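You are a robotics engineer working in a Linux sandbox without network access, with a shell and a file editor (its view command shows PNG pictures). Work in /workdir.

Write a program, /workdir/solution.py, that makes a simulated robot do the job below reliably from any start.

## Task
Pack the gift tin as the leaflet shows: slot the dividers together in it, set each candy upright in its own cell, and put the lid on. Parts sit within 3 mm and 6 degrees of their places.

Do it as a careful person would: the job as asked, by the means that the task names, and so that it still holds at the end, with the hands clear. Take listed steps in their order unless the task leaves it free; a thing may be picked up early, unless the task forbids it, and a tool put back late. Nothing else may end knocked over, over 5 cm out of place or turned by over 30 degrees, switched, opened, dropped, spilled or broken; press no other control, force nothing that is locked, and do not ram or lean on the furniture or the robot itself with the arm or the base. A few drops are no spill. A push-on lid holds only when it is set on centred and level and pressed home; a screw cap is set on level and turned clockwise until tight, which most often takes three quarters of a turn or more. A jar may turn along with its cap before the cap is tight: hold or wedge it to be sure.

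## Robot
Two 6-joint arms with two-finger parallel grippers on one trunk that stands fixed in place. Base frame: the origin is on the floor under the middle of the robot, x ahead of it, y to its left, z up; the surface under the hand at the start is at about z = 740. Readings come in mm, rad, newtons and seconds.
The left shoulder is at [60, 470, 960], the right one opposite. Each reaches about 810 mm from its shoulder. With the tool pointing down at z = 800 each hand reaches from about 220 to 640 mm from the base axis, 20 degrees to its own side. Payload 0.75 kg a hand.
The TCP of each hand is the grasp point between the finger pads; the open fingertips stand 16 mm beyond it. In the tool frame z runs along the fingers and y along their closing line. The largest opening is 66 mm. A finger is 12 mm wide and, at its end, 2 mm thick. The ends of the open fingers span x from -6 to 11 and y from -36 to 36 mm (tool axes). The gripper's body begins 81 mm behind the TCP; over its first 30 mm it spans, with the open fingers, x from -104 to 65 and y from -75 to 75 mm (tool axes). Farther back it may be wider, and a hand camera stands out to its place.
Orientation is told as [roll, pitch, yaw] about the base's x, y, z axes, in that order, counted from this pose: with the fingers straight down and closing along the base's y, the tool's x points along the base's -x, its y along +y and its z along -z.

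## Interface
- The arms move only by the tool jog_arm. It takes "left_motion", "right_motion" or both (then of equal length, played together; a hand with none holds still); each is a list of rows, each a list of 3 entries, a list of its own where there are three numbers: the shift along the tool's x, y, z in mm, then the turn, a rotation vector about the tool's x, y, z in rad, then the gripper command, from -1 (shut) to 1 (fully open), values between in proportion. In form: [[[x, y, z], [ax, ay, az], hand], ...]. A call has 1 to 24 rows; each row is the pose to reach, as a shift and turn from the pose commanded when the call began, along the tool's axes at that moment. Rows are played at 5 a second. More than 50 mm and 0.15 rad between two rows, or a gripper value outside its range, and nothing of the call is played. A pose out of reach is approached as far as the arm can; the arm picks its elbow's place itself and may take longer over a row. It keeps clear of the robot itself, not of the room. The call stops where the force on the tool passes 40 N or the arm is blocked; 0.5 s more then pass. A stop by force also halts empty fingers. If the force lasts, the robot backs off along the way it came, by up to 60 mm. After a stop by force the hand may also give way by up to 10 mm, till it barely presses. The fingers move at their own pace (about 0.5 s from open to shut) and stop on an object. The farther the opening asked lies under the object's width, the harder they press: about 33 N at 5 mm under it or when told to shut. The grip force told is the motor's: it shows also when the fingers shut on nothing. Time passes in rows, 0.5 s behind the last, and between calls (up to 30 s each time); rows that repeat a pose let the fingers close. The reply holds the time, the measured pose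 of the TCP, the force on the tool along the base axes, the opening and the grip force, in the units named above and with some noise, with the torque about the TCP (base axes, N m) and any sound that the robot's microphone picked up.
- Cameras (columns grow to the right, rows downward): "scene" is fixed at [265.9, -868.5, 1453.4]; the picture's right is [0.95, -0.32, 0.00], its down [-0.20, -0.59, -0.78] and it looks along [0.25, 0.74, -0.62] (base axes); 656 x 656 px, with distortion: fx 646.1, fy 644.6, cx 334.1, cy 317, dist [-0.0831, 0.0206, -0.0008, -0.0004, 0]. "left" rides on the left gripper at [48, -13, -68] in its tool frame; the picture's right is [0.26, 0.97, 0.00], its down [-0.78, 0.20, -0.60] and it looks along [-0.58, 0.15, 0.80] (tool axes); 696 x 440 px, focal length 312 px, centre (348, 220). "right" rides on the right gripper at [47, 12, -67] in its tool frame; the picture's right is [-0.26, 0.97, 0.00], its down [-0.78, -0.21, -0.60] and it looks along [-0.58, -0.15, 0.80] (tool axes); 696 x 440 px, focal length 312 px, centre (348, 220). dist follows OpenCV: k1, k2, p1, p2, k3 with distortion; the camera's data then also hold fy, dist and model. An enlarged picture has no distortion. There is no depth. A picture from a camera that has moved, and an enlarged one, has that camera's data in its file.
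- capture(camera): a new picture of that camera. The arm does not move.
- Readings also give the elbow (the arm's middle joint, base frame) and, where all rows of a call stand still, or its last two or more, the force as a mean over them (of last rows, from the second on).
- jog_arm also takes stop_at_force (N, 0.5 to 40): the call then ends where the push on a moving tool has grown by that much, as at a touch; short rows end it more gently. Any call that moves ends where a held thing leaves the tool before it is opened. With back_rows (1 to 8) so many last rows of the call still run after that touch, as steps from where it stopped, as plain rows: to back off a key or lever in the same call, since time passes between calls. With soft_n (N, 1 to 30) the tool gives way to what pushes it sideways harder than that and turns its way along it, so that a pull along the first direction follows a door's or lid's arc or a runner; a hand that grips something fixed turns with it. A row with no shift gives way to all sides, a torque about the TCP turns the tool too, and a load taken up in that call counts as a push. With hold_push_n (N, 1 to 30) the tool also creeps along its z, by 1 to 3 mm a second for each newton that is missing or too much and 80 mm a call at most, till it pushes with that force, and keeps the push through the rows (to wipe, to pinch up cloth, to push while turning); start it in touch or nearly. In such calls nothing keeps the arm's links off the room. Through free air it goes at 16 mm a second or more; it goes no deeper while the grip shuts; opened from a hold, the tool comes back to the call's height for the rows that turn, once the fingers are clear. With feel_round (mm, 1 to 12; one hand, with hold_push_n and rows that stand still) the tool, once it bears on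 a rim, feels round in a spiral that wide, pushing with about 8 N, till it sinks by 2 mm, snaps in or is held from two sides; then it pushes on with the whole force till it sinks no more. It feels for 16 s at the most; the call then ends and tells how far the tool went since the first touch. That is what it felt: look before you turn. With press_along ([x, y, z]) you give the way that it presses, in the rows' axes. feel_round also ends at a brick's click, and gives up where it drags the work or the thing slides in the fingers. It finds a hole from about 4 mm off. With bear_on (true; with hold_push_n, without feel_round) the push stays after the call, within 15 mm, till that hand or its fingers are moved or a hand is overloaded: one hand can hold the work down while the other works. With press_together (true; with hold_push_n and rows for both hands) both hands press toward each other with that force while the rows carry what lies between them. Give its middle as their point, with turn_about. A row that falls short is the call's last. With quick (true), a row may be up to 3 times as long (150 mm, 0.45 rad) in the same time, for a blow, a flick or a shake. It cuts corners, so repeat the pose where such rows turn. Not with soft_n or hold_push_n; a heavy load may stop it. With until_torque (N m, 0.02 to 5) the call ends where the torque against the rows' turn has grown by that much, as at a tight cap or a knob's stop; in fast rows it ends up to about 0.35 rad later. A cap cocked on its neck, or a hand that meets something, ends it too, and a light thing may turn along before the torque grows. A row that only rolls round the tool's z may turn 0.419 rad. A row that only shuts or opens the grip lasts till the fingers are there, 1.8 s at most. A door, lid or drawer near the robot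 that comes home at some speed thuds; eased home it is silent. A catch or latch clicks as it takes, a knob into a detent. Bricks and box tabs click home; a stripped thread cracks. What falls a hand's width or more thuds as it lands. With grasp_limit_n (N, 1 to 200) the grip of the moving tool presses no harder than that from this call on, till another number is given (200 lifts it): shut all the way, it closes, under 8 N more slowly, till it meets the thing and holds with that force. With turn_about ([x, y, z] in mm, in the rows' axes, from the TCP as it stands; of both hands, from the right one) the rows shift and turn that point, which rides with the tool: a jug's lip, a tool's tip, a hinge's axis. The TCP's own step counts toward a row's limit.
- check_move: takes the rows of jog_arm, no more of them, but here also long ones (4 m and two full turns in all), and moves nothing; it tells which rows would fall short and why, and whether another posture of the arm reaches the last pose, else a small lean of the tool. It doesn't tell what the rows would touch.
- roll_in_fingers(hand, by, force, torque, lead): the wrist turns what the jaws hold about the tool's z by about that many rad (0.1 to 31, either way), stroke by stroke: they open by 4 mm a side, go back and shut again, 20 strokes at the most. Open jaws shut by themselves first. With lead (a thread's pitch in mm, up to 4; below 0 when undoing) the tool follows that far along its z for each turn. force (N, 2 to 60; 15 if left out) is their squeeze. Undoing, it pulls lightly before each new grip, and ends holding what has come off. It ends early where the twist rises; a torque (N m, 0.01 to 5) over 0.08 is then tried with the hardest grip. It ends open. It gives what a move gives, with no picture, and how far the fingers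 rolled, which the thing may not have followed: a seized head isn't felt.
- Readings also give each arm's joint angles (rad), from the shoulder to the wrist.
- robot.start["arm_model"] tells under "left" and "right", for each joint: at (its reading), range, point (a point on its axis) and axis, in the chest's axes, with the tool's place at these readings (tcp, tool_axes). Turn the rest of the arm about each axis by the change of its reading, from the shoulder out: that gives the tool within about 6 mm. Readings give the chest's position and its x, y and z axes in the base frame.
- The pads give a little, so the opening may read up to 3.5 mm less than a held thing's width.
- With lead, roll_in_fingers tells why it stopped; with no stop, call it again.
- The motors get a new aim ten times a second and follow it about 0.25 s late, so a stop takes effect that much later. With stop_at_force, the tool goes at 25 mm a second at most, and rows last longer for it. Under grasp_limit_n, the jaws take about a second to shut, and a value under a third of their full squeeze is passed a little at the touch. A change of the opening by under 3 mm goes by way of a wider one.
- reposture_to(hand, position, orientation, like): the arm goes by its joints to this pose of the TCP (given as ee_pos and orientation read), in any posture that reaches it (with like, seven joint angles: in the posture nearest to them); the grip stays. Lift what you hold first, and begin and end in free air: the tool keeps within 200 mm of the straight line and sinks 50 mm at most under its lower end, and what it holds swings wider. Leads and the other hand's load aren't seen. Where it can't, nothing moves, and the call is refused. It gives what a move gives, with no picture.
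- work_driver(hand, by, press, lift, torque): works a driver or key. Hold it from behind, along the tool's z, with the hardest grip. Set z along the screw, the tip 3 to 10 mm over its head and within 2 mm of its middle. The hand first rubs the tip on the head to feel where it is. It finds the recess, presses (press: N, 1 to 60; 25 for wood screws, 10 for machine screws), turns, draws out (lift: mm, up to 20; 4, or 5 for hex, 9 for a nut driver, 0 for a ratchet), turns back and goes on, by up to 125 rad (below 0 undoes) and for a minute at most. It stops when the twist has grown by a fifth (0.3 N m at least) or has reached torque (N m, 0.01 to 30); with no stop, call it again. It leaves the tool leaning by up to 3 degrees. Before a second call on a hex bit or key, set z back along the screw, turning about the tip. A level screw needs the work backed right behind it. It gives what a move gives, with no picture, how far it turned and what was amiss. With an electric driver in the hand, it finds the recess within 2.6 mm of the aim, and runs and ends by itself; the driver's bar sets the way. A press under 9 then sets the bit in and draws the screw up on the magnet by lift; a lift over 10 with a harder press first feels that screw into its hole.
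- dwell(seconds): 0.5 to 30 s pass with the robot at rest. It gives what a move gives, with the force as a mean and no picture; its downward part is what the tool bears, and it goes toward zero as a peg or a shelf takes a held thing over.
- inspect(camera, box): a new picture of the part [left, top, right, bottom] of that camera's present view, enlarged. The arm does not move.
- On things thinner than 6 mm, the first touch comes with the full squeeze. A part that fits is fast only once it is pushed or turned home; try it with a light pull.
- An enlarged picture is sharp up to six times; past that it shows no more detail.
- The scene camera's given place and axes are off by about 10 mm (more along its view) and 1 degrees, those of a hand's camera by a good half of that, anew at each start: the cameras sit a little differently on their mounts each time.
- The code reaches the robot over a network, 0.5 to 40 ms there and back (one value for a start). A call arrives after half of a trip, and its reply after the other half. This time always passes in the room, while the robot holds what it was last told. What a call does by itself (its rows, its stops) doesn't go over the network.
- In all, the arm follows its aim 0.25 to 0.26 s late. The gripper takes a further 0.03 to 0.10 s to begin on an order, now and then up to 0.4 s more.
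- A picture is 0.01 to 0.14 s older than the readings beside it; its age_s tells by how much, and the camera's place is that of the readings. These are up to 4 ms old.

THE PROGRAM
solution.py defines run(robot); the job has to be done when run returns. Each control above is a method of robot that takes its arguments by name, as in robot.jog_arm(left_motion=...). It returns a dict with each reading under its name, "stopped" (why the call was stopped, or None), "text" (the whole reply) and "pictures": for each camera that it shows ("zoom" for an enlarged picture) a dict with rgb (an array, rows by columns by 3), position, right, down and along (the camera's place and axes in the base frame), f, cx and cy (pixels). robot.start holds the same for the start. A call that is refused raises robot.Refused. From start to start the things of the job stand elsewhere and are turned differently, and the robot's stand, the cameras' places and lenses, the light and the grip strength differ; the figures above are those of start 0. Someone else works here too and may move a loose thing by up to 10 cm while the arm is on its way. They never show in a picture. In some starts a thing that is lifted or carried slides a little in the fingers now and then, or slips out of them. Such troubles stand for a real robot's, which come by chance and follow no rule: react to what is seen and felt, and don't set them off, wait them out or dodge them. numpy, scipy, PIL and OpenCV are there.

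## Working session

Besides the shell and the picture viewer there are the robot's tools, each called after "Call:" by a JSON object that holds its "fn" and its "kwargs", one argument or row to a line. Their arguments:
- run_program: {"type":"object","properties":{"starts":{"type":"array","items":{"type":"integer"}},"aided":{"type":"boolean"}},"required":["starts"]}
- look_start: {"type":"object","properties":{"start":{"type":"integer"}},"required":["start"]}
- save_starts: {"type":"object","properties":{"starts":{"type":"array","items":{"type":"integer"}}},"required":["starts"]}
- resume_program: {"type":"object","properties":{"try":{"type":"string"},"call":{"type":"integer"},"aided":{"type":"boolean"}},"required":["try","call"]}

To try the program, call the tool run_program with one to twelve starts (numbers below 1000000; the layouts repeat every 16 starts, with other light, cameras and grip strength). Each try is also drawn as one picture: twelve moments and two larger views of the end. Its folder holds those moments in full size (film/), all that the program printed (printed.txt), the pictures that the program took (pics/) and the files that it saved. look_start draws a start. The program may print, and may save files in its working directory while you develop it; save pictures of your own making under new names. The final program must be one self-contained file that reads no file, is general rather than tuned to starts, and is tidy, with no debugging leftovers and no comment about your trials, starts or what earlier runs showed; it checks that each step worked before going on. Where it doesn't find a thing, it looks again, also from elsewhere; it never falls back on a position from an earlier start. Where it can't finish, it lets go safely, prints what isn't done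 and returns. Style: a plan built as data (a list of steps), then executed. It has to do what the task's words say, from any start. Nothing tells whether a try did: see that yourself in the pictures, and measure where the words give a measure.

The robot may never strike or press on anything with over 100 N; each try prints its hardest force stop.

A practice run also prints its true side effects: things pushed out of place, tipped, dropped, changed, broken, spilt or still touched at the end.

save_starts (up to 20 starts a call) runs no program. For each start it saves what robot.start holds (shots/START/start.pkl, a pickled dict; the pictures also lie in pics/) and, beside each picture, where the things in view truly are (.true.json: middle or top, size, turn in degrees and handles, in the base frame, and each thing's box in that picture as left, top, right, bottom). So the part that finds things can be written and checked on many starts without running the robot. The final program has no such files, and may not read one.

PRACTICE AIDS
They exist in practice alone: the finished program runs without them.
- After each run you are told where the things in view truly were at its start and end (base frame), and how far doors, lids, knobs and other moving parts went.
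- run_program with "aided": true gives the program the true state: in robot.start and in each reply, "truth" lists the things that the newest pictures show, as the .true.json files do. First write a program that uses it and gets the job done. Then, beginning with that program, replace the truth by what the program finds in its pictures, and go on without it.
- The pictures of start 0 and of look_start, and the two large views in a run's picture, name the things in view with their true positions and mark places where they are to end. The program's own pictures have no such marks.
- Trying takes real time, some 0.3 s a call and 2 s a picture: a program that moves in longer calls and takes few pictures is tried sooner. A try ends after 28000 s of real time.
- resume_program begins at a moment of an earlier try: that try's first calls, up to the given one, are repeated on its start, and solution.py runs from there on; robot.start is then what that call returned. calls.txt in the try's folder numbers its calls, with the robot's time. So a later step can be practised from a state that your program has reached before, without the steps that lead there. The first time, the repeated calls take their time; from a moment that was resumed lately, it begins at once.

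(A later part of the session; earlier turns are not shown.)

Call:
{"fn": "run_program", "kwargs": {
  "starts": [3009,3010,3011,3013,3015,3016,3017,3018,3019,3020,3021,3022]
}}

```text
start 3009: the program ran to its end; ended at 1310 s after 953 calls; force stops 0; side effects: none; picture: runs/047_start3009/film.png
truly, at the start (base frame, mm): gift tin middle [548.0, -97.0, 761.0], turned 2.0 degrees; short divider middle [389.0, 190.0, 756.0], turned 1.0 degrees; long divider middle [389.0, 150.0, 756.0], turned 1.0 degrees; short divider middle [390.0, 110.0, 756.0], turned 1.0 degrees; long divider middle [390.0, 70.0, 756.0], turned 1.0 degrees; pecan praline middle [410.0, -527.0, 755.0], turned -57.0 degrees; divinity candy middle [651.0, -259.0, 755.0], turned -4.0 degrees; pecan chocolate middle [305.0, -311.0, 755.0], turned 38.0 degrees; pecan praline middle [300.0, -238.0, 755.0], turned 129.0 degrees; foil truffle middle [587.0, -224.0, 755.0], turned 85.0 degrees; pecan praline middle [344.0, -40.0, 755.0], turned 148.0 degrees; pecan chocolate middle [517.0, -324.0, 759.0], turned -121.0 degrees; divinity candy middle [435.0, -317.0, 759.0], turned 166.0 degrees; pecan praline middle [529.0, -447.0, 759.0], turned -48.0 degrees; window lid middle [664.0, 194.0, 759.0], turned 143.0 degrees; divider block middle [390.0, 130.0, 747.0], turned -89.0 degrees
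truly, at the end (base frame, mm): gift tin middle [351.0, -51.0, 761.0], turned 1.0 degrees; short divider middle [379.0, -51.0, 753.0], turned 91.0 degrees; long divider middle [350.0, -25.0, 753.0], turned 1.0 degrees; short divider middle [321.0, -53.0, 753.0], turned -89.0 degrees; long divider middle [351.0, -78.0, 753.0], turned 1.0 degrees; pecan praline middle [292.0, -54.0, 758.0], turned 1.0 degrees; divinity candy middle [351.0, 3.0, 758.0], turned 0.0 degrees; pecan chocolate middle [409.0, 4.0, 758.0], turned 0.0 degrees; pecan praline middle [291.0, -1.0, 758.0], turned 1.0 degrees; foil truffle middle [350.0, -50.0, 758.0], turned 179.0 degrees; pecan praline middle [411.0, -103.0, 758.0], turned -178.0 degrees; pecan chocolate middle [294.0, -106.0, 758.0], turned -179.0 degrees; divinity candy middle [352.0, -106.0, 758.0], turned 1.0 degrees; pecan praline middle [410.0, -51.0, 758.0], turned -2.0 degrees; window lid middle [352.0, -52.0, 790.0], turned -179.0 degrees; candy tray middle [475.0, -370.0, 744.0], turned -90.0 degrees
The tin is packed and closed.

start 3010: the program ran to its end; ended at 1410 s after 997 calls; force stops 0; side effects: none; picture: runs/047_start3010/film.png
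truly, at the start (base frame, mm): gift tin middle [392.0, -86.0, 761.0], turned 18.0 degrees; short divider middle [373.0, 211.0, 756.0], turned 5.0 degrees; long divider middle [377.0, 171.0, 756.0], turned 5.0 degrees; short divider middle [381.0, 131.0, 756.0], turned 5.0 degrees; long divider middle [384.0, 91.0, 756.0], turned 5.0 degrees; pecan praline middle [454.0, -222.0, 755.0], turned 0.0 degrees; divinity candy middle [615.0, -273.0, 755.0], turned -50.0 degrees; pecan chocolate middle [608.0, -72.0, 755.0], turned 155.0 degrees; pecan praline middle [395.0, -377.0, 759.0], turned 92.0 degrees; foil truffle middle [681.0, -290.0, 755.0], turned 152.0 degrees; pecan praline middle [596.0, -434.0, 755.0], turned -165.0 degrees; pecan chocolate middle [602.0, -184.0, 755.0], turned 75.0 degrees; divinity candy middle [666.0, -153.0, 755.0], turned -120.0 degrees; pecan praline middle [420.0, -458.0, 759.0], turned 146.0 degrees; window lid middle [610.0, 182.0, 759.0], turned -89.0 degrees; divider block middle [379.0, 151.0, 747.0], turned -85.0 degrees
truly, at the end (base frame, mm): gift tin middle [364.0, -32.0, 761.0], turned 8.0 degrees; short divider middle [335.0, -36.0, 753.0], turned -82.0 degrees; long divider middle [369.0, -58.0, 753.0], turned -172.0 degrees; short divider middle [393.0, -27.0, 753.0], turned 98.0 degrees; long divider middle [361.0, -5.0, 753.0], turned -172.0 degrees; pecan praline middle [428.0, -75.0, 758.0], turned 8.0 degrees; divinity candy middle [357.0, 21.0, 758.0], turned 8.0 degrees; pecan chocolate middle [313.0, -91.0, 758.0], turned -172.0 degrees; pecan praline middle [304.0, -39.0, 758.0], turned -173.0 degrees; foil truffle middle [364.0, -30.0, 758.0], turned -106.0 degrees; pecan chocolate middle [415.0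, 30.0, 758.0], turned 9.0 degrees; divinity candy middle [372.0, -84.0, 758.0], turned 8.0 degrees; pecan praline middle [421.0, -23.0, 758.0], turned 6.0 degrees; window lid middle [365.0, -32.0, 790.0], turned -172.0 degrees; sign post middle [433.0, 552.0, 788.0], turned -90.0 degrees; blue flavor card middle [431.0, 488.0, 766.0], turned -90.0 degrees
pack truffle 0 0: the truffle is not where it was
The tin is packed and closed.

start 3011: the program ran to its end; ended at 1699 s after 1088 calls; force stops 0; side effects: none; picture: runs/047_start3011/film.png
truly, at the start (base frame, mm): gift tin middle [532.0, 3.0, 761.0], turned 137.0 degrees; short divider middle [390.0, 320.0, 756.0], turned -14.0 degrees; long divider middle [380.0, 281.0, 756.0], turned -14.0 degrees; short divider middle [371.0, 242.0, 756.0], turned -14.0 degrees; long divider middle [361.0, 204.0, 756.0], turned -14.0 degrees; pecan praline middle [352.0, 70.0, 755.0], turned -96.0 degrees; divinity candy middle [646.0, -228.0, 755.0], turned 29.0 degrees; pecan chocolate middle [374.0, -225.0, 759.0], turned -55.0 degrees; pecan praline middle [296.0, -206.0, 755.0], turned 108.0 degrees; foil truffle middle [454.0, -322.0, 759.0], turned 141.0 degrees; pecan praline middle [566.0, -244.0, 759.0], turned 84.0 degrees; pecan chocolate middle [296.0, 21.0, 755.0], turned -3.0 degrees; divinity candy middle [327.0, -93.0, 755.0], turned 164.0 degrees; pecan praline middle [665.0, -342.0, 755.0], turned -45.0 degrees; window lid middle [675.0, 286.0, 759.0], turned 121.0 degrees; candy tray middle [469.0, -304.0, 744.0], turned -91.0 degrees
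truly, at the end (base frame, mm): gift tin middle [359.0, 2.0, 761.0], turned 108.0 degrees; short divider middle [369.0, -27.0, 753.0], turned -162.0 degrees; long divider middle [385.0, 10.0, 753.0], turned -72.0 degrees; short divider middle [351.0, 30.0, 753.0], turned -162.0 degrees; long divider middle [334.0, -7.0, 753.0], turned -72.0 degrees; pecan praline middle [327.0, -70.0, 758.0], turned 106.0 degrees; divinity candy middle [646.0, -228.0, 755.0], turned 29.0 degrees; pecan chocolate middle [411.0, -94.0, 757.0], turned 99.0 degrees; pecan praline middle [343.0, 56.0, 758.0], turned 107.0 degrees; foil truffle middle [454.0, -322.0, 759.0], turned 141.0 degrees; pecan praline middle [378.0, -54.0, 758.0], turned 108.0 degrees; pecan chocolate middle [291.0, 42.0, 758.0], turned -72.0 degrees; divinity candy middle [529.0, -317.0, 759.0], turned 179.0 degrees; pecan praline middle [394.0, 74.0, 758.0], turned -73.0 degrees; window lid middle [675.0, 286.0, 759.0], turned 121.0 degrees; blue flavor card middle [431.0, 588.0, 766.0], turned -90.0 degrees
pack chocolate -1 -1: the right arm stopped: stopped in row 22 (right hand): the held thing left the tool; the commanded pose is now the measured one
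pack chocolate -1 -1: no grip reaches both places
pack chocolate -1 -1: no grip reaches both places
pack chocolate -1 -1: no grip reaches both places
pack chocolate -1 -1: no grip reaches both places
pack chocolate -1 -1: no grip reaches both places
Not done: pack chocolate -1 -1; pack divinity 0 1; pack divinity 0 -1; pack truffle 0 0; review; close

start 3013: the program ran to its end; ended at 1410 s after 982 calls; force stops 0; side effects: none; picture: runs/047_start3013/film.png
truly, at the start (base frame, mm): gift tin middle [494.0, 68.0, 761.0], turned -93.0 degrees; short divider middle [395.0, 380.0, 756.0], turned -6.0 degrees; long divider middle [391.0, 340.0, 756.0], turned -6.0 degrees; short divider middle [387.0, 300.0, 756.0], turned -6.0 degrees; long divider middle [383.0, 261.0, 756.0], turned -6.0 degrees; pecan praline middle [555.0, -110.0, 759.0], turned -41.0 degrees; divinity candy middle [621.0, 66.0, 755.0], turned -156.0 degrees; pecan chocolate middle [346.0, 123.0, 755.0], turned -93.0 degrees; pecan praline middle [371.0, 181.0, 755.0], turned -3.0 degrees; foil truffle middle [389.0, -173.0, 755.0], turned -92.0 degrees; pecan praline middle [376.0, -88.0, 755.0], turned 98.0 degrees; pecan chocolate middle [314.0, -121.0, 755.0], turned 41.0 degrees; divinity candy middle [561.0, -202.0, 759.0], turned -167.0 degrees; pecan praline middle [287.0, -3.0, 755.0], turned -138.0 degrees; window lid middle [633.0, 359.0, 759.0], turned -79.0 degrees; divider block middle [389.0, 320.0, 747.0], turned -96.0 degrees
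truly, at the end (base frame, mm): gift tin middle [347.0, 4.0, 761.0], turned -93.0 degrees; short divider middle [345.0, -25.0, 753.0], turned 176.0 degrees; long divider middle [374.0, 2.0, 753.0], turned 86.0 degrees; short divider middle [349.0, 33.0, 753.0], turned 176.0 degrees; long divider middle [321.0, 6.0, 753.0], turned 87.0 degrees; pecan praline middle [405.0, 61.0, 758.0], turned -93.0 degrees; divinity candy middle [400.0, 1.0, 758.0], turned -93.0 degrees; pecan chocolate middle [397.0, -56.0, 758.0], turned -92.0 degrees; pecan praline middle [351.0, 62.0, 758.0], turned 87.0 degrees; foil truffle middle [346.0, 3.0, 758.0], turned -67.0 degrees; pecan praline middle [288.0, -52.0, 758.0], turned 86.0 degrees; pecan chocolate middle [298.0, 66.0, 758.0], turned 87.0 degrees; divinity candy middle [294.0, 7.0, 758.0], turned -94.0 degrees; pecan praline middle [343.0, -55.0, 758.0], turned -94.0 degrees; window lid middle [348.0, 3.0, 790.0], turned -93.0 degrees; divider block middle [389.0, 320.0, 747.0], turned -96.0 degrees
The tin is packed and closed.

start 3015: the program ran to its end; ended at 1891 s after 1305 calls; force stops 0; side effects: none; picture: runs/047_start3015/film.png
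truly, at the start (base frame, mm): gift tin middle [561.0, 142.0, 761.0], turned -180.0 degrees; short divider middle [424.0, 405.0, 756.0], turned -20.0 degrees; long divider middle [410.0, 367.0, 756.0], turned -20.0 degrees; short divider middle [397.0, 329.0, 756.0], turned -20.0 degrees; long divider middle [383.0, 292.0, 756.0], turned -20.0 degrees; pecan praline middle [434.0, -324.0, 755.0], turned -172.0 degrees; divinity candy middle [654.0, -320.0, 755.0], turned 134.0 degrees; pecan chocolate middle [386.0, 111.0, 755.0], turned -65.0 degrees; pecan praline middle [535.0, -158.0, 759.0], turned -110.0 degrees; foil truffle middle [316.0, 69.0, 755.0], turned -164.0 degrees; pecan praline middle [314.0, -74.0, 755.0], turned 98.0 degrees; pecan chocolate middle [598.0, 1.0, 755.0], turned 25.0 degrees; divinity candy middle [572.0, -89.0, 759.0], turned 3.0 degrees; pecan praline middle [685.0, -229.0, 755.0], turned -56.0 degrees; window lid middle [734.0, 407.0, 759.0], turned -4.0 degrees; candy tray middle [473.0, -169.0, 744.0], turned -90.0 degrees
truly, at the end (base frame, mm): gift tin middle [352.0, 50.0, 761.0], turned -180.0 degrees; short divider middle [323.0, 50.0, 753.0], turned -90.0 degrees; long divider middle [352.0, 23.0, 753.0], turned 0.0 degrees; short divider middle [381.0, 50.0, 753.0], turned 90.0 degrees; long divider middle [352.0, 77.0, 753.0], turned 0.0 degrees; pecan praline middle [294.0, 103.0, 758.0], turned -1.0 degrees; divinity candy middle [352.0, 103.0, 758.0], turned -180.0 degrees; pecan chocolate middle [411.0, 103.0, 758.0], turned -179.0 degrees; pecan praline middle [411.0, 51.0, 758.0], turned -1.0 degrees; foil truffle middle [352.0, 50.0, 758.0], turned 102.0 degrees; pecan praline middle [294.0, 50.0,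 758.0], turned 180.0 degrees; pecan chocolate middle [294.0, -4.0, 758.0], turned -1.0 degrees; divinity candy middle [352.0, -2.0, 758.0], turned -1.0 degrees; pecan praline middle [411.0, -2.0, 758.0], turned 3.0 degrees; window lid middle [352.0, 49.0, 790.0], turned 0.0 degrees; divider block middle [404.0, 348.0, 747.0], turned -110.0 degrees
pack chocolate 1 1: the left arm stopped: stopped in row 7 (left hand): the held thing left the tool; the commanded pose is now the measured one
The tin is packed and closed.

start 3016: the program ran to its end; ended at 1449 s after 994 calls; force stops 0; side effects: none; picture: runs/047_start3016/film.png
truly, at the start (base frame, mm): gift tin middle [512.0, 24.0, 761.0], turned 178.0 degrees; short divider middle [380.0, 344.0, 756.0], turned 17.0 degrees; long divider middle [392.0, 305.0, 756.0], turned 17.0 degrees; short divider middle [403.0, 267.0, 756.0], turned 17.0 degrees; long divider middle [415.0, 229.0, 756.0], turned 17.0 degrees; pecan praline middle [661.0, -226.0, 755.0], turned 167.0 degrees; divinity candy middle [295.0, -381.0, 755.0], turned -134.0 degrees; pecan chocolate middle [293.0, 73.0, 755.0], turned 152.0 degrees; pecan praline middle [363.0, 58.0, 755.0], turned -62.0 degrees; foil truffle middle [539.0, -178.0, 759.0], turned -97.0 degrees; pecan praline middle [345.0, -98.0, 755.0], turned -136.0 degrees; pecan chocolate middle [290.0, -250.0, 755.0], turned -160.0 degrees; divinity candy middle [669.0, -330.0, 755.0], turned -73.0 degrees; pecan praline middle [599.0, -414.0, 755.0], turned -173.0 degrees; window lid middle [631.0, 304.0, 759.0], turned -102.0 degrees; candy tray middle [475.0, -270.0, 744.0], turned -90.0 degrees
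truly, at the end (base frame, mm): gift tin middle [357.0, -3.0, 761.0], turned 179.0 degrees; short divider middle [328.0, -3.0, 753.0], turned 89.0 degrees; long divider middle [356.0, -30.0, 753.0], turned 179.0 degrees; short divider middle [386.0, -4.0, 753.0], turned 89.0 degrees; long divider middle [357.0, 23.0, 753.0], turned -1.0 degrees; pecan praline middle [415.0, -57.0, 758.0], turned 178.0 degrees; divinity candy middle [356.0, 50.0, 758.0], turned 176.0 degrees; pecan chocolate middle [416.0, 49.0, 758.0], turned 0.0 degrees; pecan praline middle [299.0, 50.0, 758.0], turned 0.0 degrees; foil truffle middle [357.0, -3.0, 758.0], turned -7.0 degrees; pecan praline middle [415.0, -5.0, 758.0], turned 176.0 degrees; pecan chocolate middle [298.0, -55.0, 758.0], turned 180.0 degrees; divinity candy middle [356.0, -57.0, 758.0], turned 179.0 degrees; pecan praline middle [298.0, -2.0, 758.0], turned 179.0 degrees; window lid middle [357.0, -4.0, 790.0], turned 179.0 degrees; blue flavor card middle [431.0, 588.0, 766.0], turned -90.0 degrees
The tin is packed and closed.

start 3017: the program ran to its end; ended at 1236 s after 889 calls; force stops 0; side effects: none; picture: runs/047_start3017/film.png
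truly, at the start (base frame, mm): gift tin middle [478.0, -34.0, 761.0], turned -15.0 degrees; short divider middle [401.0, 264.0, 756.0], turned -6.0 degrees; long divider middle [396.0, 224.0, 756.0], turned -6.0 degrees; short divider middle [392.0, 185.0, 756.0], turned -6.0 degrees; long divider middle [388.0, 145.0, 756.0], turned -6.0 degrees; pecan praline middle [295.0, -105.0, 755.0], turned -149.0 degrees; divinity candy middle [311.0, 48.0, 755.0], turned 87.0 degrees; pecan chocolate middle [376.0, -227.0, 759.0], turned 126.0 degrees; pecan praline middle [415.0, -301.0, 759.0], turned 59.0 degrees; foil truffle middle [610.0, -256.0, 755.0], turned 159.0 degrees; pecan praline middle [656.0, -330.0, 755.0], turned -85.0 degrees; pecan chocolate middle [643.0, 44.0, 755.0], turned -66.0 degrees; divinity candy middle [504.0, -342.0, 759.0], turned -29.0 degrees; pecan praline middle [342.0, -352.0, 759.0], turned -52.0 degrees; window lid middle [627.0, 244.0, 759.0], turned 170.0 degrees; divider block middle [394.0, 204.0, 747.0], turned -96.0 degrees
truly, at the end (base frame, mm): gift tin middle [358.0, 0.0, 761.0], turned -15.0 degrees; short divider middle [386.0, -7.0, 753.0], turned 74.0 degrees; long divider middle [366.0, 26.0, 753.0], turned 165.0 degrees; short divider middle [330.0, 7.0, 753.0], turned -106.0 degrees; long divider middle [351.0, -25.0, 753.0], turned 165.0 degrees; pecan praline middle [415.0, -15.0, 758.0], turned -15.0 degrees; divinity candy middle [372.0, 53.0, 758.0], turned 165.0 degrees; pecan chocolate middle [288.0, -36.0, 758.0], turned 166.0 degrees; pecan praline middle [400.0, -65.0, 758.0], turned 164.0 degrees; foil truffle middle [358.0, 1.0, 758.0], turned -127.0 degrees; pecan praline middle [315.0, 67.0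, 758.0], turned -13.0 degrees; pecan chocolate middle [428.0, 36.0, 758.0], turned -15.0 degrees; divinity candy middle [344.0, -52.0, 758.0], turned -13.0 degrees; pecan praline middle [302.0, 15.0, 758.0], turned 165.0 degrees; window lid middle [358.0, 0.0, 790.0], turned 165.0 degrees; blue flavor card middle [431.0, 588.0, 766.0], turned -90.0 degrees
The tin is packed and closed.

start 3018: the program ran to its end; ended at 1445 s after 980 calls; force stops 0; side effects: none; picture: runs/047_start3018/film.png
truly, at the start (base frame, mm): gift tin middle [594.0, 73.0, 761.0], turned -168.0 degrees; short divider middle [420.0, 399.0, 756.0], turned -5.0 degrees; long divider middle [417.0, 359.0, 756.0], turned -5.0 degrees; short divider middle [413.0, 319.0, 756.0], turned -5.0 degrees; long divider middle [409.0, 279.0, 756.0], turned -5.0 degrees; pecan praline middle [341.0, -247.0, 755.0], turned -172.0 degrees; divinity candy middle [539.0, -368.0, 755.0], turned -53.0 degrees; pecan chocolate middle [437.0, 43.0, 755.0], turned 165.0 degrees; pecan praline middle [651.0, -352.0, 755.0], turned -138.0 degrees; foil truffle middle [635.0, -93.0, 755.0], turned 101.0 degrees; pecan praline middle [284.0, -276.0, 755.0], turned -152.0 degrees; pecan chocolate middle [432.0, -277.0, 759.0], turned -96.0 degrees; divinity candy middle [466.0, -143.0, 759.0], turned -126.0 degrees; pecan praline middle [400.0, 135.0, 755.0], turned -40.0 degrees; window lid middle [734.0, 320.0, 759.0], turned -114.0 degrees; candy tray middle [475.0, -220.0, 744.0], turned -90.0 degrees
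truly, at the end (base frame, mm): gift tin middle [353.0, -6.0, 761.0], turned -178.0 degrees; short divider middle [324.0, -7.0, 753.0], turned -88.0 degrees; long divider middle [354.0, -33.0, 753.0], turned -178.0 degrees; short divider middle [383.0, -5.0, 753.0], turned 92.0 degrees; long divider middle [352.0, 21.0, 753.0], turned 2.0 degrees; pecan praline middle [411.0, -4.0, 758.0], turned 1.0 degrees; divinity candy middle [351.0, 47.0, 758.0], turned 2.0 degrees; pecan chocolate middle [297.0, -60.0, 758.0], turned -179.0 degrees; pecan praline middle [414.0, -57.0, 758.0], turned -178.0 degrees; foil truffle middle [353.0, -7.0, 758.0], turned -133.0 degrees; pecan praline middle [295.0, -7.0, 758.0], turned -178.0 degrees; pecan chocolate middle [410.0, 49.0, 758.0], turned -177.0 degrees; divinity candy middle [355.0, -59.0, 758.0], turned 2.0 degrees; pecan praline middle [294.0, 46.0, 758.0], turned -179.0 degrees; window lid middle [353.0, -6.0, 790.0], turned -178.0 degrees; blue flavor card middle [431.0, 638.0, 766.0], turned -90.0 degrees
pack praline -1 1: the praline is not where it was
The tin is packed and closed.

start 3019: the program ran to its end; ended at 1547 s after 1051 calls; force stops 0; side effects: none; picture: runs/047_start3019/film.png
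truly, at the start (base frame, mm): gift tin middle [511.0, 110.0, 761.0], turned -169.0 degrees; short divider middle [377.0, 378.0, 756.0], turned -10.0 degrees; long divider middle [371.0, 339.0, 756.0], turned -10.0 degrees; short divider middle [364.0, 299.0, 756.0], turned -10.0 degrees; long divider middle [357.0, 260.0, 756.0], turned -10.0 degrees; pecan praline middle [574.0, -178.0, 759.0], turned -106.0 degrees; divinity candy middle [475.0, -31.0, 755.0], turned -109.0 degrees; pecan chocolate middle [613.0, -329.0, 755.0], turned -26.0 degrees; pecan praline middle [364.0, 125.0, 755.0], turned -112.0 degrees; foil truffle middle [377.0, -240.0, 759.0], turned 131.0 degrees; pecan praline middle [406.0, -105.0, 759.0], turned -171.0 degrees; pecan chocolate middle [293.0, 39.0, 755.0], turned -132.0 degrees; divinity candy middle [541.0, -71.0, 759.0], turned -78.0 degrees; pecan praline middle [302.0, -218.0, 755.0], turned -44.0 degrees; window lid middle [643.0, 397.0, 759.0], turned -78.0 degrees; divider block middle [367.0, 319.0, 747.0], turned -100.0 degrees
truly, at the end (base frame, mm): gift tin middle [344.0, 42.0, 761.0], turned -178.0 degrees; short divider middle [315.0, 41.0, 753.0], turned 92.0 degrees; long divider middle [345.0, 15.0, 753.0], turned 2.0 degrees; short divider middle [374.0, 43.0, 753.0], turned 92.0 degrees; long divider middle [343.0, 68.0, 753.0], turned 2.0 degrees; pecan praline middle [405.0, -10.0, 758.0], turned -177.0 degrees; divinity candy middle [345.0, -10.0, 758.0], turned 1.0 degrees; pecan chocolate middle [287.0, -13.0, 758.0], turned 178.0 degrees; pecan praline middle [287.0, 40.0, 758.0], turned 1.0 degrees; foil truffle middle [345.0, 42.0, 758.0], turned 164.0 degrees; pecan praline middle [285.0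, 93.0, 758.0], turned 1.0 degrees; pecan chocolate middle [402.0, 98.0, 758.0], turned 1.0 degrees; divinity candy middle [341.0, 94.0, 758.0], turned 2.0 degrees; pecan praline middle [403.0, 44.0, 758.0], turned -178.0 degrees; window lid middle [345.0, 41.0, 790.0], turned -178.0 degrees; blue flavor card middle [431.0, 688.0, 766.0], turned -90.0 degrees
bring tin: the chocolate is not where it was
The tin is packed and closed.

start 3020: the program ran to its end; ended at 1644 s after 1179 calls; force stops 0; side effects: none; picture: runs/047_start3020/film.png
truly, at the start (base frame, mm): gift tin middle [547.0, 132.0, 761.0], turned -86.0 degrees; short divider middle [418.0, 416.0, 756.0], turned -11.0 degrees; long divider middle [410.0, 377.0, 756.0], turned -11.0 degrees; short divider middle [403.0, 337.0, 756.0], turned -11.0 degrees; long divider middle [395.0, 298.0, 756.0], turned -11.0 degrees; pecan praline middle [297.0, -177.0, 755.0], turned 169.0 degrees; divinity candy middle [321.0, -98.0, 755.0], turned 2.0 degrees; pecan chocolate middle [352.0, 66.0, 755.0], turned 50.0 degrees; pecan praline middle [551.0, -8.0, 755.0], turned 16.0 degrees; foil truffle middle [658.0, -251.0, 755.0], turned -148.0 degrees; pecan praline middle [314.0, -31.0, 755.0], turned -95.0 degrees; pecan chocolate middle [416.0, 81.0, 755.0], turned 165.0 degrees; divinity candy middle [316.0, -308.0, 755.0], turned 141.0 degrees; pecan praline middle [442.0, -142.0, 759.0], turned -130.0 degrees; window lid middle [689.0, 352.0, 759.0], turned 91.0 degrees; candy tray middle [475.0, -170.0, 744.0], turned -90.0 degrees
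truly, at the end (base frame, mm): gift tin middle [345.0, 40.0, 761.0], turned -85.0 degrees; short divider middle [347.0, 10.0, 753.0], turned -175.0 degrees; long divider middle [372.0, 42.0, 753.0], turned 95.0 degrees; short divider middle [342.0, 69.0, 753.0], turned -175.0 degrees; long divider middle [318.0, 37.0, 753.0], turned 95.0 degrees; pecan praline middle [341.0, 99.0, 758.0], turned 95.0 degrees; divinity candy middle [397.0, 44.0, 758.0], turned -85.0 degrees; pecan chocolate middle [288.0, 95.0, 758.0], turned -86.0 degrees; pecan praline middle [393.0, 103.0, 758.0], turned 94.0 degrees; foil truffle middle [346.0, 41.0, 758.0], turned -113.0 degrees; pecan praline middle [350.0, -19.0, 758.0], turned 93.0 degrees; pecan chocolate middle [403.0, -13.0, 758.0], turned 96.0 degrees; divinity candy middle [292.0, 37.0, 758.0], turned 94.0 degrees; pecan praline middle [297.0, -21.0, 758.0], turned 93.0 degrees; window lid middle [345.0, 39.0, 790.0], turned 95.0 degrees; divider block middle [406.0, 357.0, 747.0], turned -101.0 degrees
The tin is packed and closed.

start 3021: the program ran to its end; ended at 1296 s after 930 calls; force stops 0; side effects: none; picture: runs/047_start3021/film.png
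truly, at the start (base frame, mm): gift tin middle [415.0, 40.0, 761.0], turned -136.0 degrees; short divider middle [390.0, 330.0, 756.0], turned -2.0 degrees; long divider middle [389.0, 290.0, 756.0], turned -2.0 degrees; short divider middle [387.0, 250.0, 756.0], turned -2.0 degrees; long divider middle [386.0, 210.0, 756.0], turned -2.0 degrees; pecan praline middle [292.0, -255.0, 755.0], turned -29.0 degrees; divinity candy middle [657.0, -193.0, 755.0], turned 66.0 degrees; pecan chocolate middle [621.0, -78.0, 755.0], turned 102.0 degrees; pecan praline middle [479.0, -422.0, 755.0], turned 32.0 degrees; foil truffle middle [655.0, -295.0, 755.0], turned 57.0 degrees; pecan praline middle [296.0, -123.0, 755.0], turned -41.0 degrees; pecan chocolate middle [541.0, -197.0, 759.0], turned 71.0 degrees; divinity candy middle [386.0, -428.0, 755.0], turned 48.0 degrees; pecan praline middle [660.0, -359.0, 755.0], turned -72.0 degrees; window lid middle [655.0, 314.0, 759.0], turned 60.0 degrees; divider block middle [388.0, 270.0, 747.0], turned -92.0 degrees
truly, at the end (base frame, mm): gift tin middle [355.0, 4.0, 761.0], turned -106.0 degrees; short divider middle [347.0, -25.0, 753.0], turned -17.0 degrees; long divider middle [381.0, -5.0, 753.0], turned 74.0 degrees; short divider middle [363.0, 32.0, 753.0], turned 163.0 degrees; long divider middle [330.0, 11.0, 753.0], turned 74.0 degrees; pecan praline middle [339.0, -53.0, 758.0], turned 73.0 degrees; divinity candy middle [407.0, -12.0, 758.0], turned 75.0 degrees; pecan chocolate middle [391.0, -67.0, 758.0], turned -105.0 degrees; pecan praline middle [287.0, -38.0, 758.0], turned -104.0 degrees; foil truffle middle [355.0, 5.0, 758.0], turned -164.0 degrees; pecan praline middle [371.0, 60.0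, 758.0], turned 74.0 degrees; pecan chocolate middle [319.0, 75.0, 758.0], turned -105.0 degrees; divinity candy middle [303.0, 18.0, 758.0], turned -105.0 degrees; pecan praline middle [422.0, 45.0, 758.0], turned -105.0 degrees; window lid middle [356.0, 3.0, 790.0], turned 74.0 degrees; blue flavor card middle [431.0, 588.0, 766.0], turned -90.0 degrees
The tin is packed and closed.

start 3022: the program ran to its end; ended at 1383 s after 959 calls; force stops 0; side effects: none; picture: runs/047_start3022/film.png
truly, at the start (base frame, mm): gift tin middle [615.0, 142.0, 761.0], turned -89.0 degrees; short divider middle [356.0, 304.0, 756.0], turned 18.0 degrees; long divider middle [368.0, 266.0, 756.0], turned 18.0 degrees; short divider middle [381.0, 228.0, 756.0], turned 18.0 degrees; long divider middle [394.0, 190.0, 756.0], turned 18.0 degrees; pecan praline middle [328.0, -205.0, 755.0], turned -4.0 degrees; divinity candy middle [412.0, 53.0, 755.0], turned 82.0 degrees; pecan chocolate middle [679.0, -317.0, 755.0], turned -37.0 degrees; pecan praline middle [496.0, -301.0, 759.0], turned 13.0 degrees; foil truffle middle [383.0, -29.0, 755.0], turned -30.0 degrees; pecan praline middle [546.0, -373.0, 755.0], turned 117.0 degrees; pecan chocolate middle [615.0, -9.0, 755.0], turned 72.0 degrees; divinity candy middle [489.0, -174.0, 759.0], turned -1.0 degrees; window lid middle [601.0, 393.0, 759.0], turned 88.0 degrees; divider block middle [375.0, 247.0, 747.0], turned -72.0 degrees; candy tray middle [475.0, -220.0, 744.0], turned -90.0 degrees
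truly, at the end (base frame, mm): gift tin middle [353.0, 0.0, 761.0], turned -88.0 degrees; short divider middle [354.0, -30.0, 753.0], turned -179.0 degrees; long divider middle [380.0, 0.0, 753.0], turned 91.0 degrees; short divider middle [353.0, 29.0, 753.0], turned -179.0 degrees; long divider middle [327.0, -1.0, 753.0], turned 91.0 degrees; pecan praline middle [406.0, 60.0, 758.0], turned -88.0 degrees; divinity candy middle [406.0, 0.0, 758.0], turned 92.0 degrees; pecan chocolate middle [299.0, 57.0, 758.0], turned 91.0 degrees; pecan praline middle [355.0, -59.0, 758.0], turned -88.0 degrees; foil truffle middle [353.0, 0.0, 758.0], turned 0.0 degrees; pecan praline middle [302.0, -60.0, 758.0], turned 92.0 degrees; pecan chocolate middle [408.0, -57.0, 758.0], turned 93.0 degrees; divinity candy middle [300.0, -2.0, 758.0], turned -89.0 degrees; pecan praline middle [353.0, 57.0, 758.0], turned 91.0 degrees; window lid middle [354.0, -1.0, 790.0], turned 92.0 degrees; blue flavor card middle [431.0, 638.0, 766.0], turned -90.0 degrees
The tin is packed and closed.
```

```bash
cd /workdir && cmp solution.py tmp/final_B.py && cat > tmp/e047.txt <<'E'
3009 351 -51 1 379 -51 91 350 -25 1 321 -53 -89 351 -78 1 292 -54 1 351 3 0 409 4 0 291 -1 1 350 -50 179 411 -103 -178 294 -106 -179 352 -106 1 410 -51 -2 352 -52 -179
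3013 347 4 -93 345 -25 176 374 2 86 349 33 176 321 6 87 405 61 -93 400 1 -93 397 -56 -92 351 62 87 346 3 -67 288 -52 86 298 66 87 294 7 -94 343 -55 -94 348 3 -93
3015 352 50 -180 323 50 -90 352 23 0 381 50 90 352 77 0 294 103 -1 352 103 -180 411 103 -179 411 51 -1 352 50 102 294 50 180 294 -4 -1 352 -2 -1 411 -2 3 352 49 0
3016 357 -3 179 328 -3 89 356 -30 179 386 -4 89 357 23 -1 415 -57 178 356 50 176 416 49 0 299 50 0 357 -3 -7 415 -5 176 298 -55 180 356 -57 179 298 -2 179 357 -4 179
3017 358 0 -15 386 -7 74 366 26 165 330 7 -106 351 -25 165 415 -15 -15 372 53 165 288 -36 166 400 -65 164 358 1 -127 315 67 -13 428 36 -15 344 -52 -13 302 15 165 358 0 165
3018 353 -6 -178 324 -7 -88 354 -33 -178 383 -5 92 352 21 2 411 -4 1 351 47 2 297 -60 -179 414 -57 -178 353 -7 -133 295 -7 -178 410 49 -177 355 -59 2 294 46 -179 353 -6 -178
3019 344 42 -178 315 41 92 345 15 2 374 43 92 343 68 2 405 -10 -177 345 -10 1 287 -13 178 287 40 1 345 42 164 285 93 1 402 98 1 341 94 2 403 44 -178 345 41 -178
3020 345 40 -85 347 10 -175 372 42 95 342 69 -175 318 37 95 341 99 95 397 44 -85 288 95 -86 393 103 94 346 41 -113 350 -19 93 403 -13 96 292 37 94 297 -21 93 345 39 95
3021 355 4 -106 347 -25 -17 381 -5 74 363 32 163 330 11 74 339 -53 73 407 -12 75 391 -67 -105 287 -38 -104 355 5 -164 371 60 74 319 75 -105 303 18 -105 422 45 -105 356 3 74
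3022 353 0 -88 354 -30 -179 380 0 91 353 29 -179 327 -1 91 406 60 -88 406 0 92 299 57 91 355 -59 -88 353 0 0 302 -60 92 408 -57 93 300 -2 -89 353 57 91 354 -1 92
E
python tmp/ends.py tmp/e047.txt; cat runs/047_start3011/printed.txt; ls runs/047_start3011/pics | grep png | sort -n | tail -40 | tr '\n' ' '; python - <<'E'
from PIL import Image
print(Image.open('/workdir/runs/047_start3011/film.png').size)
E
```

```text
3009 cells ok | vs tin: 2.3 mm (P (-1, 1)) 3.0 deg | vs mean of tin, lid, dividers: 1.8 mm (T (0, 0)) 3.0 deg
3013 cells ok | vs tin: 2.7 mm (P (1, -1)) 1.0 deg | vs mean of tin, lid, dividers: 2.6 mm (P (1, -1)) 1.5 deg
3015 cells ok | vs tin: 1.4 mm (P (-1, 1)) 3.0 deg | vs mean of tin, lid, dividers: 1.6 mm (P (-1, 1)) 3.0 deg
3016 cells ok | vs tin: 2.0 mm (D (0, -1)) 3.0 deg | vs mean of tin, lid, dividers: 1.8 mm (D (0, -1)) 3.0 deg
3017 cells ok | vs tin: 1.9 mm (P (1, -1)) 2.0 deg | vs mean of tin, lid, dividers: 1.9 mm (P (1, -1)) 2.3 deg
3018 cells ok | vs tin: 1.7 mm (P (1, -1)) 1.0 deg | vs mean of tin, lid, dividers: 1.6 mm (P (1, -1)) 1.0 deg
3019 cells ok | vs tin: 1.7 mm (D (0, -1)) 4.0 deg | vs mean of tin, lid, dividers: 2.1 mm (D (0, 1)) 4.0 deg
3020 cells ok | vs tin: 2.1 mm (P (1, -1)) 2.0 deg | vs mean of tin, lid, dividers: 2.6 mm (P (1, -1)) 2.0 deg
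3021 cells ok | vs tin: 1.7 mm (L (0, 1)) 2.0 deg | vs mean of tin, lid, dividers: 1.7 mm (C (-1, -1)) 2.3 deg
3022 cells ok | vs tin: 2.6 mm (P (-1, 0)) 1.0 deg | vs mean of tin, lid, dividers: 1.4 mm (P (-1, 0)) 1.7 deg
pack chocolate -1 -1: the right arm stopped: stopped in row 22 (right hand): the held thing left the tool; the commanded pose is now the measured one
pack chocolate -1 -1: no grip reaches both places
pack chocolate -1 -1: no grip reaches both places
pack chocolate -1 -1: no grip reaches both places
pack chocolate -1 -1: no grip reaches both places
pack chocolate -1 -1: no grip reaches both places
Not done: pack chocolate -1 -1; pack divinity 0 1; pack divinity 0 -1; pack truffle 0 0; review; close
1062_right.png 1064_right.png 1066_zoom.png 1069_zoom.png 1071_zoom.png 1073_zoom.png 1082_left.png 1083_zoom.png 1085_left.png 1086_zoom.png 1089_left.png 1091_left.png 1093_left.png 1096_left.png 1098_left.png 1100_left.png 1102_left.png 1104_left.png 1106_left.png 1108_left.png 1110_left.png 1112_left.png 1114_left.png 1118_right.png 1120_right.png 1122_right.png 1124_right.png 1126_right.png 1128_right.png 1130_right.png 1132_right.png 1134_right.png 1136_right.png 1138_right.png 1140_right.png 1142_right.png 1144_zoom.png 1147_zoom.png 1149_zoom.png 1152_zoom.png (1280, 1000)
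```

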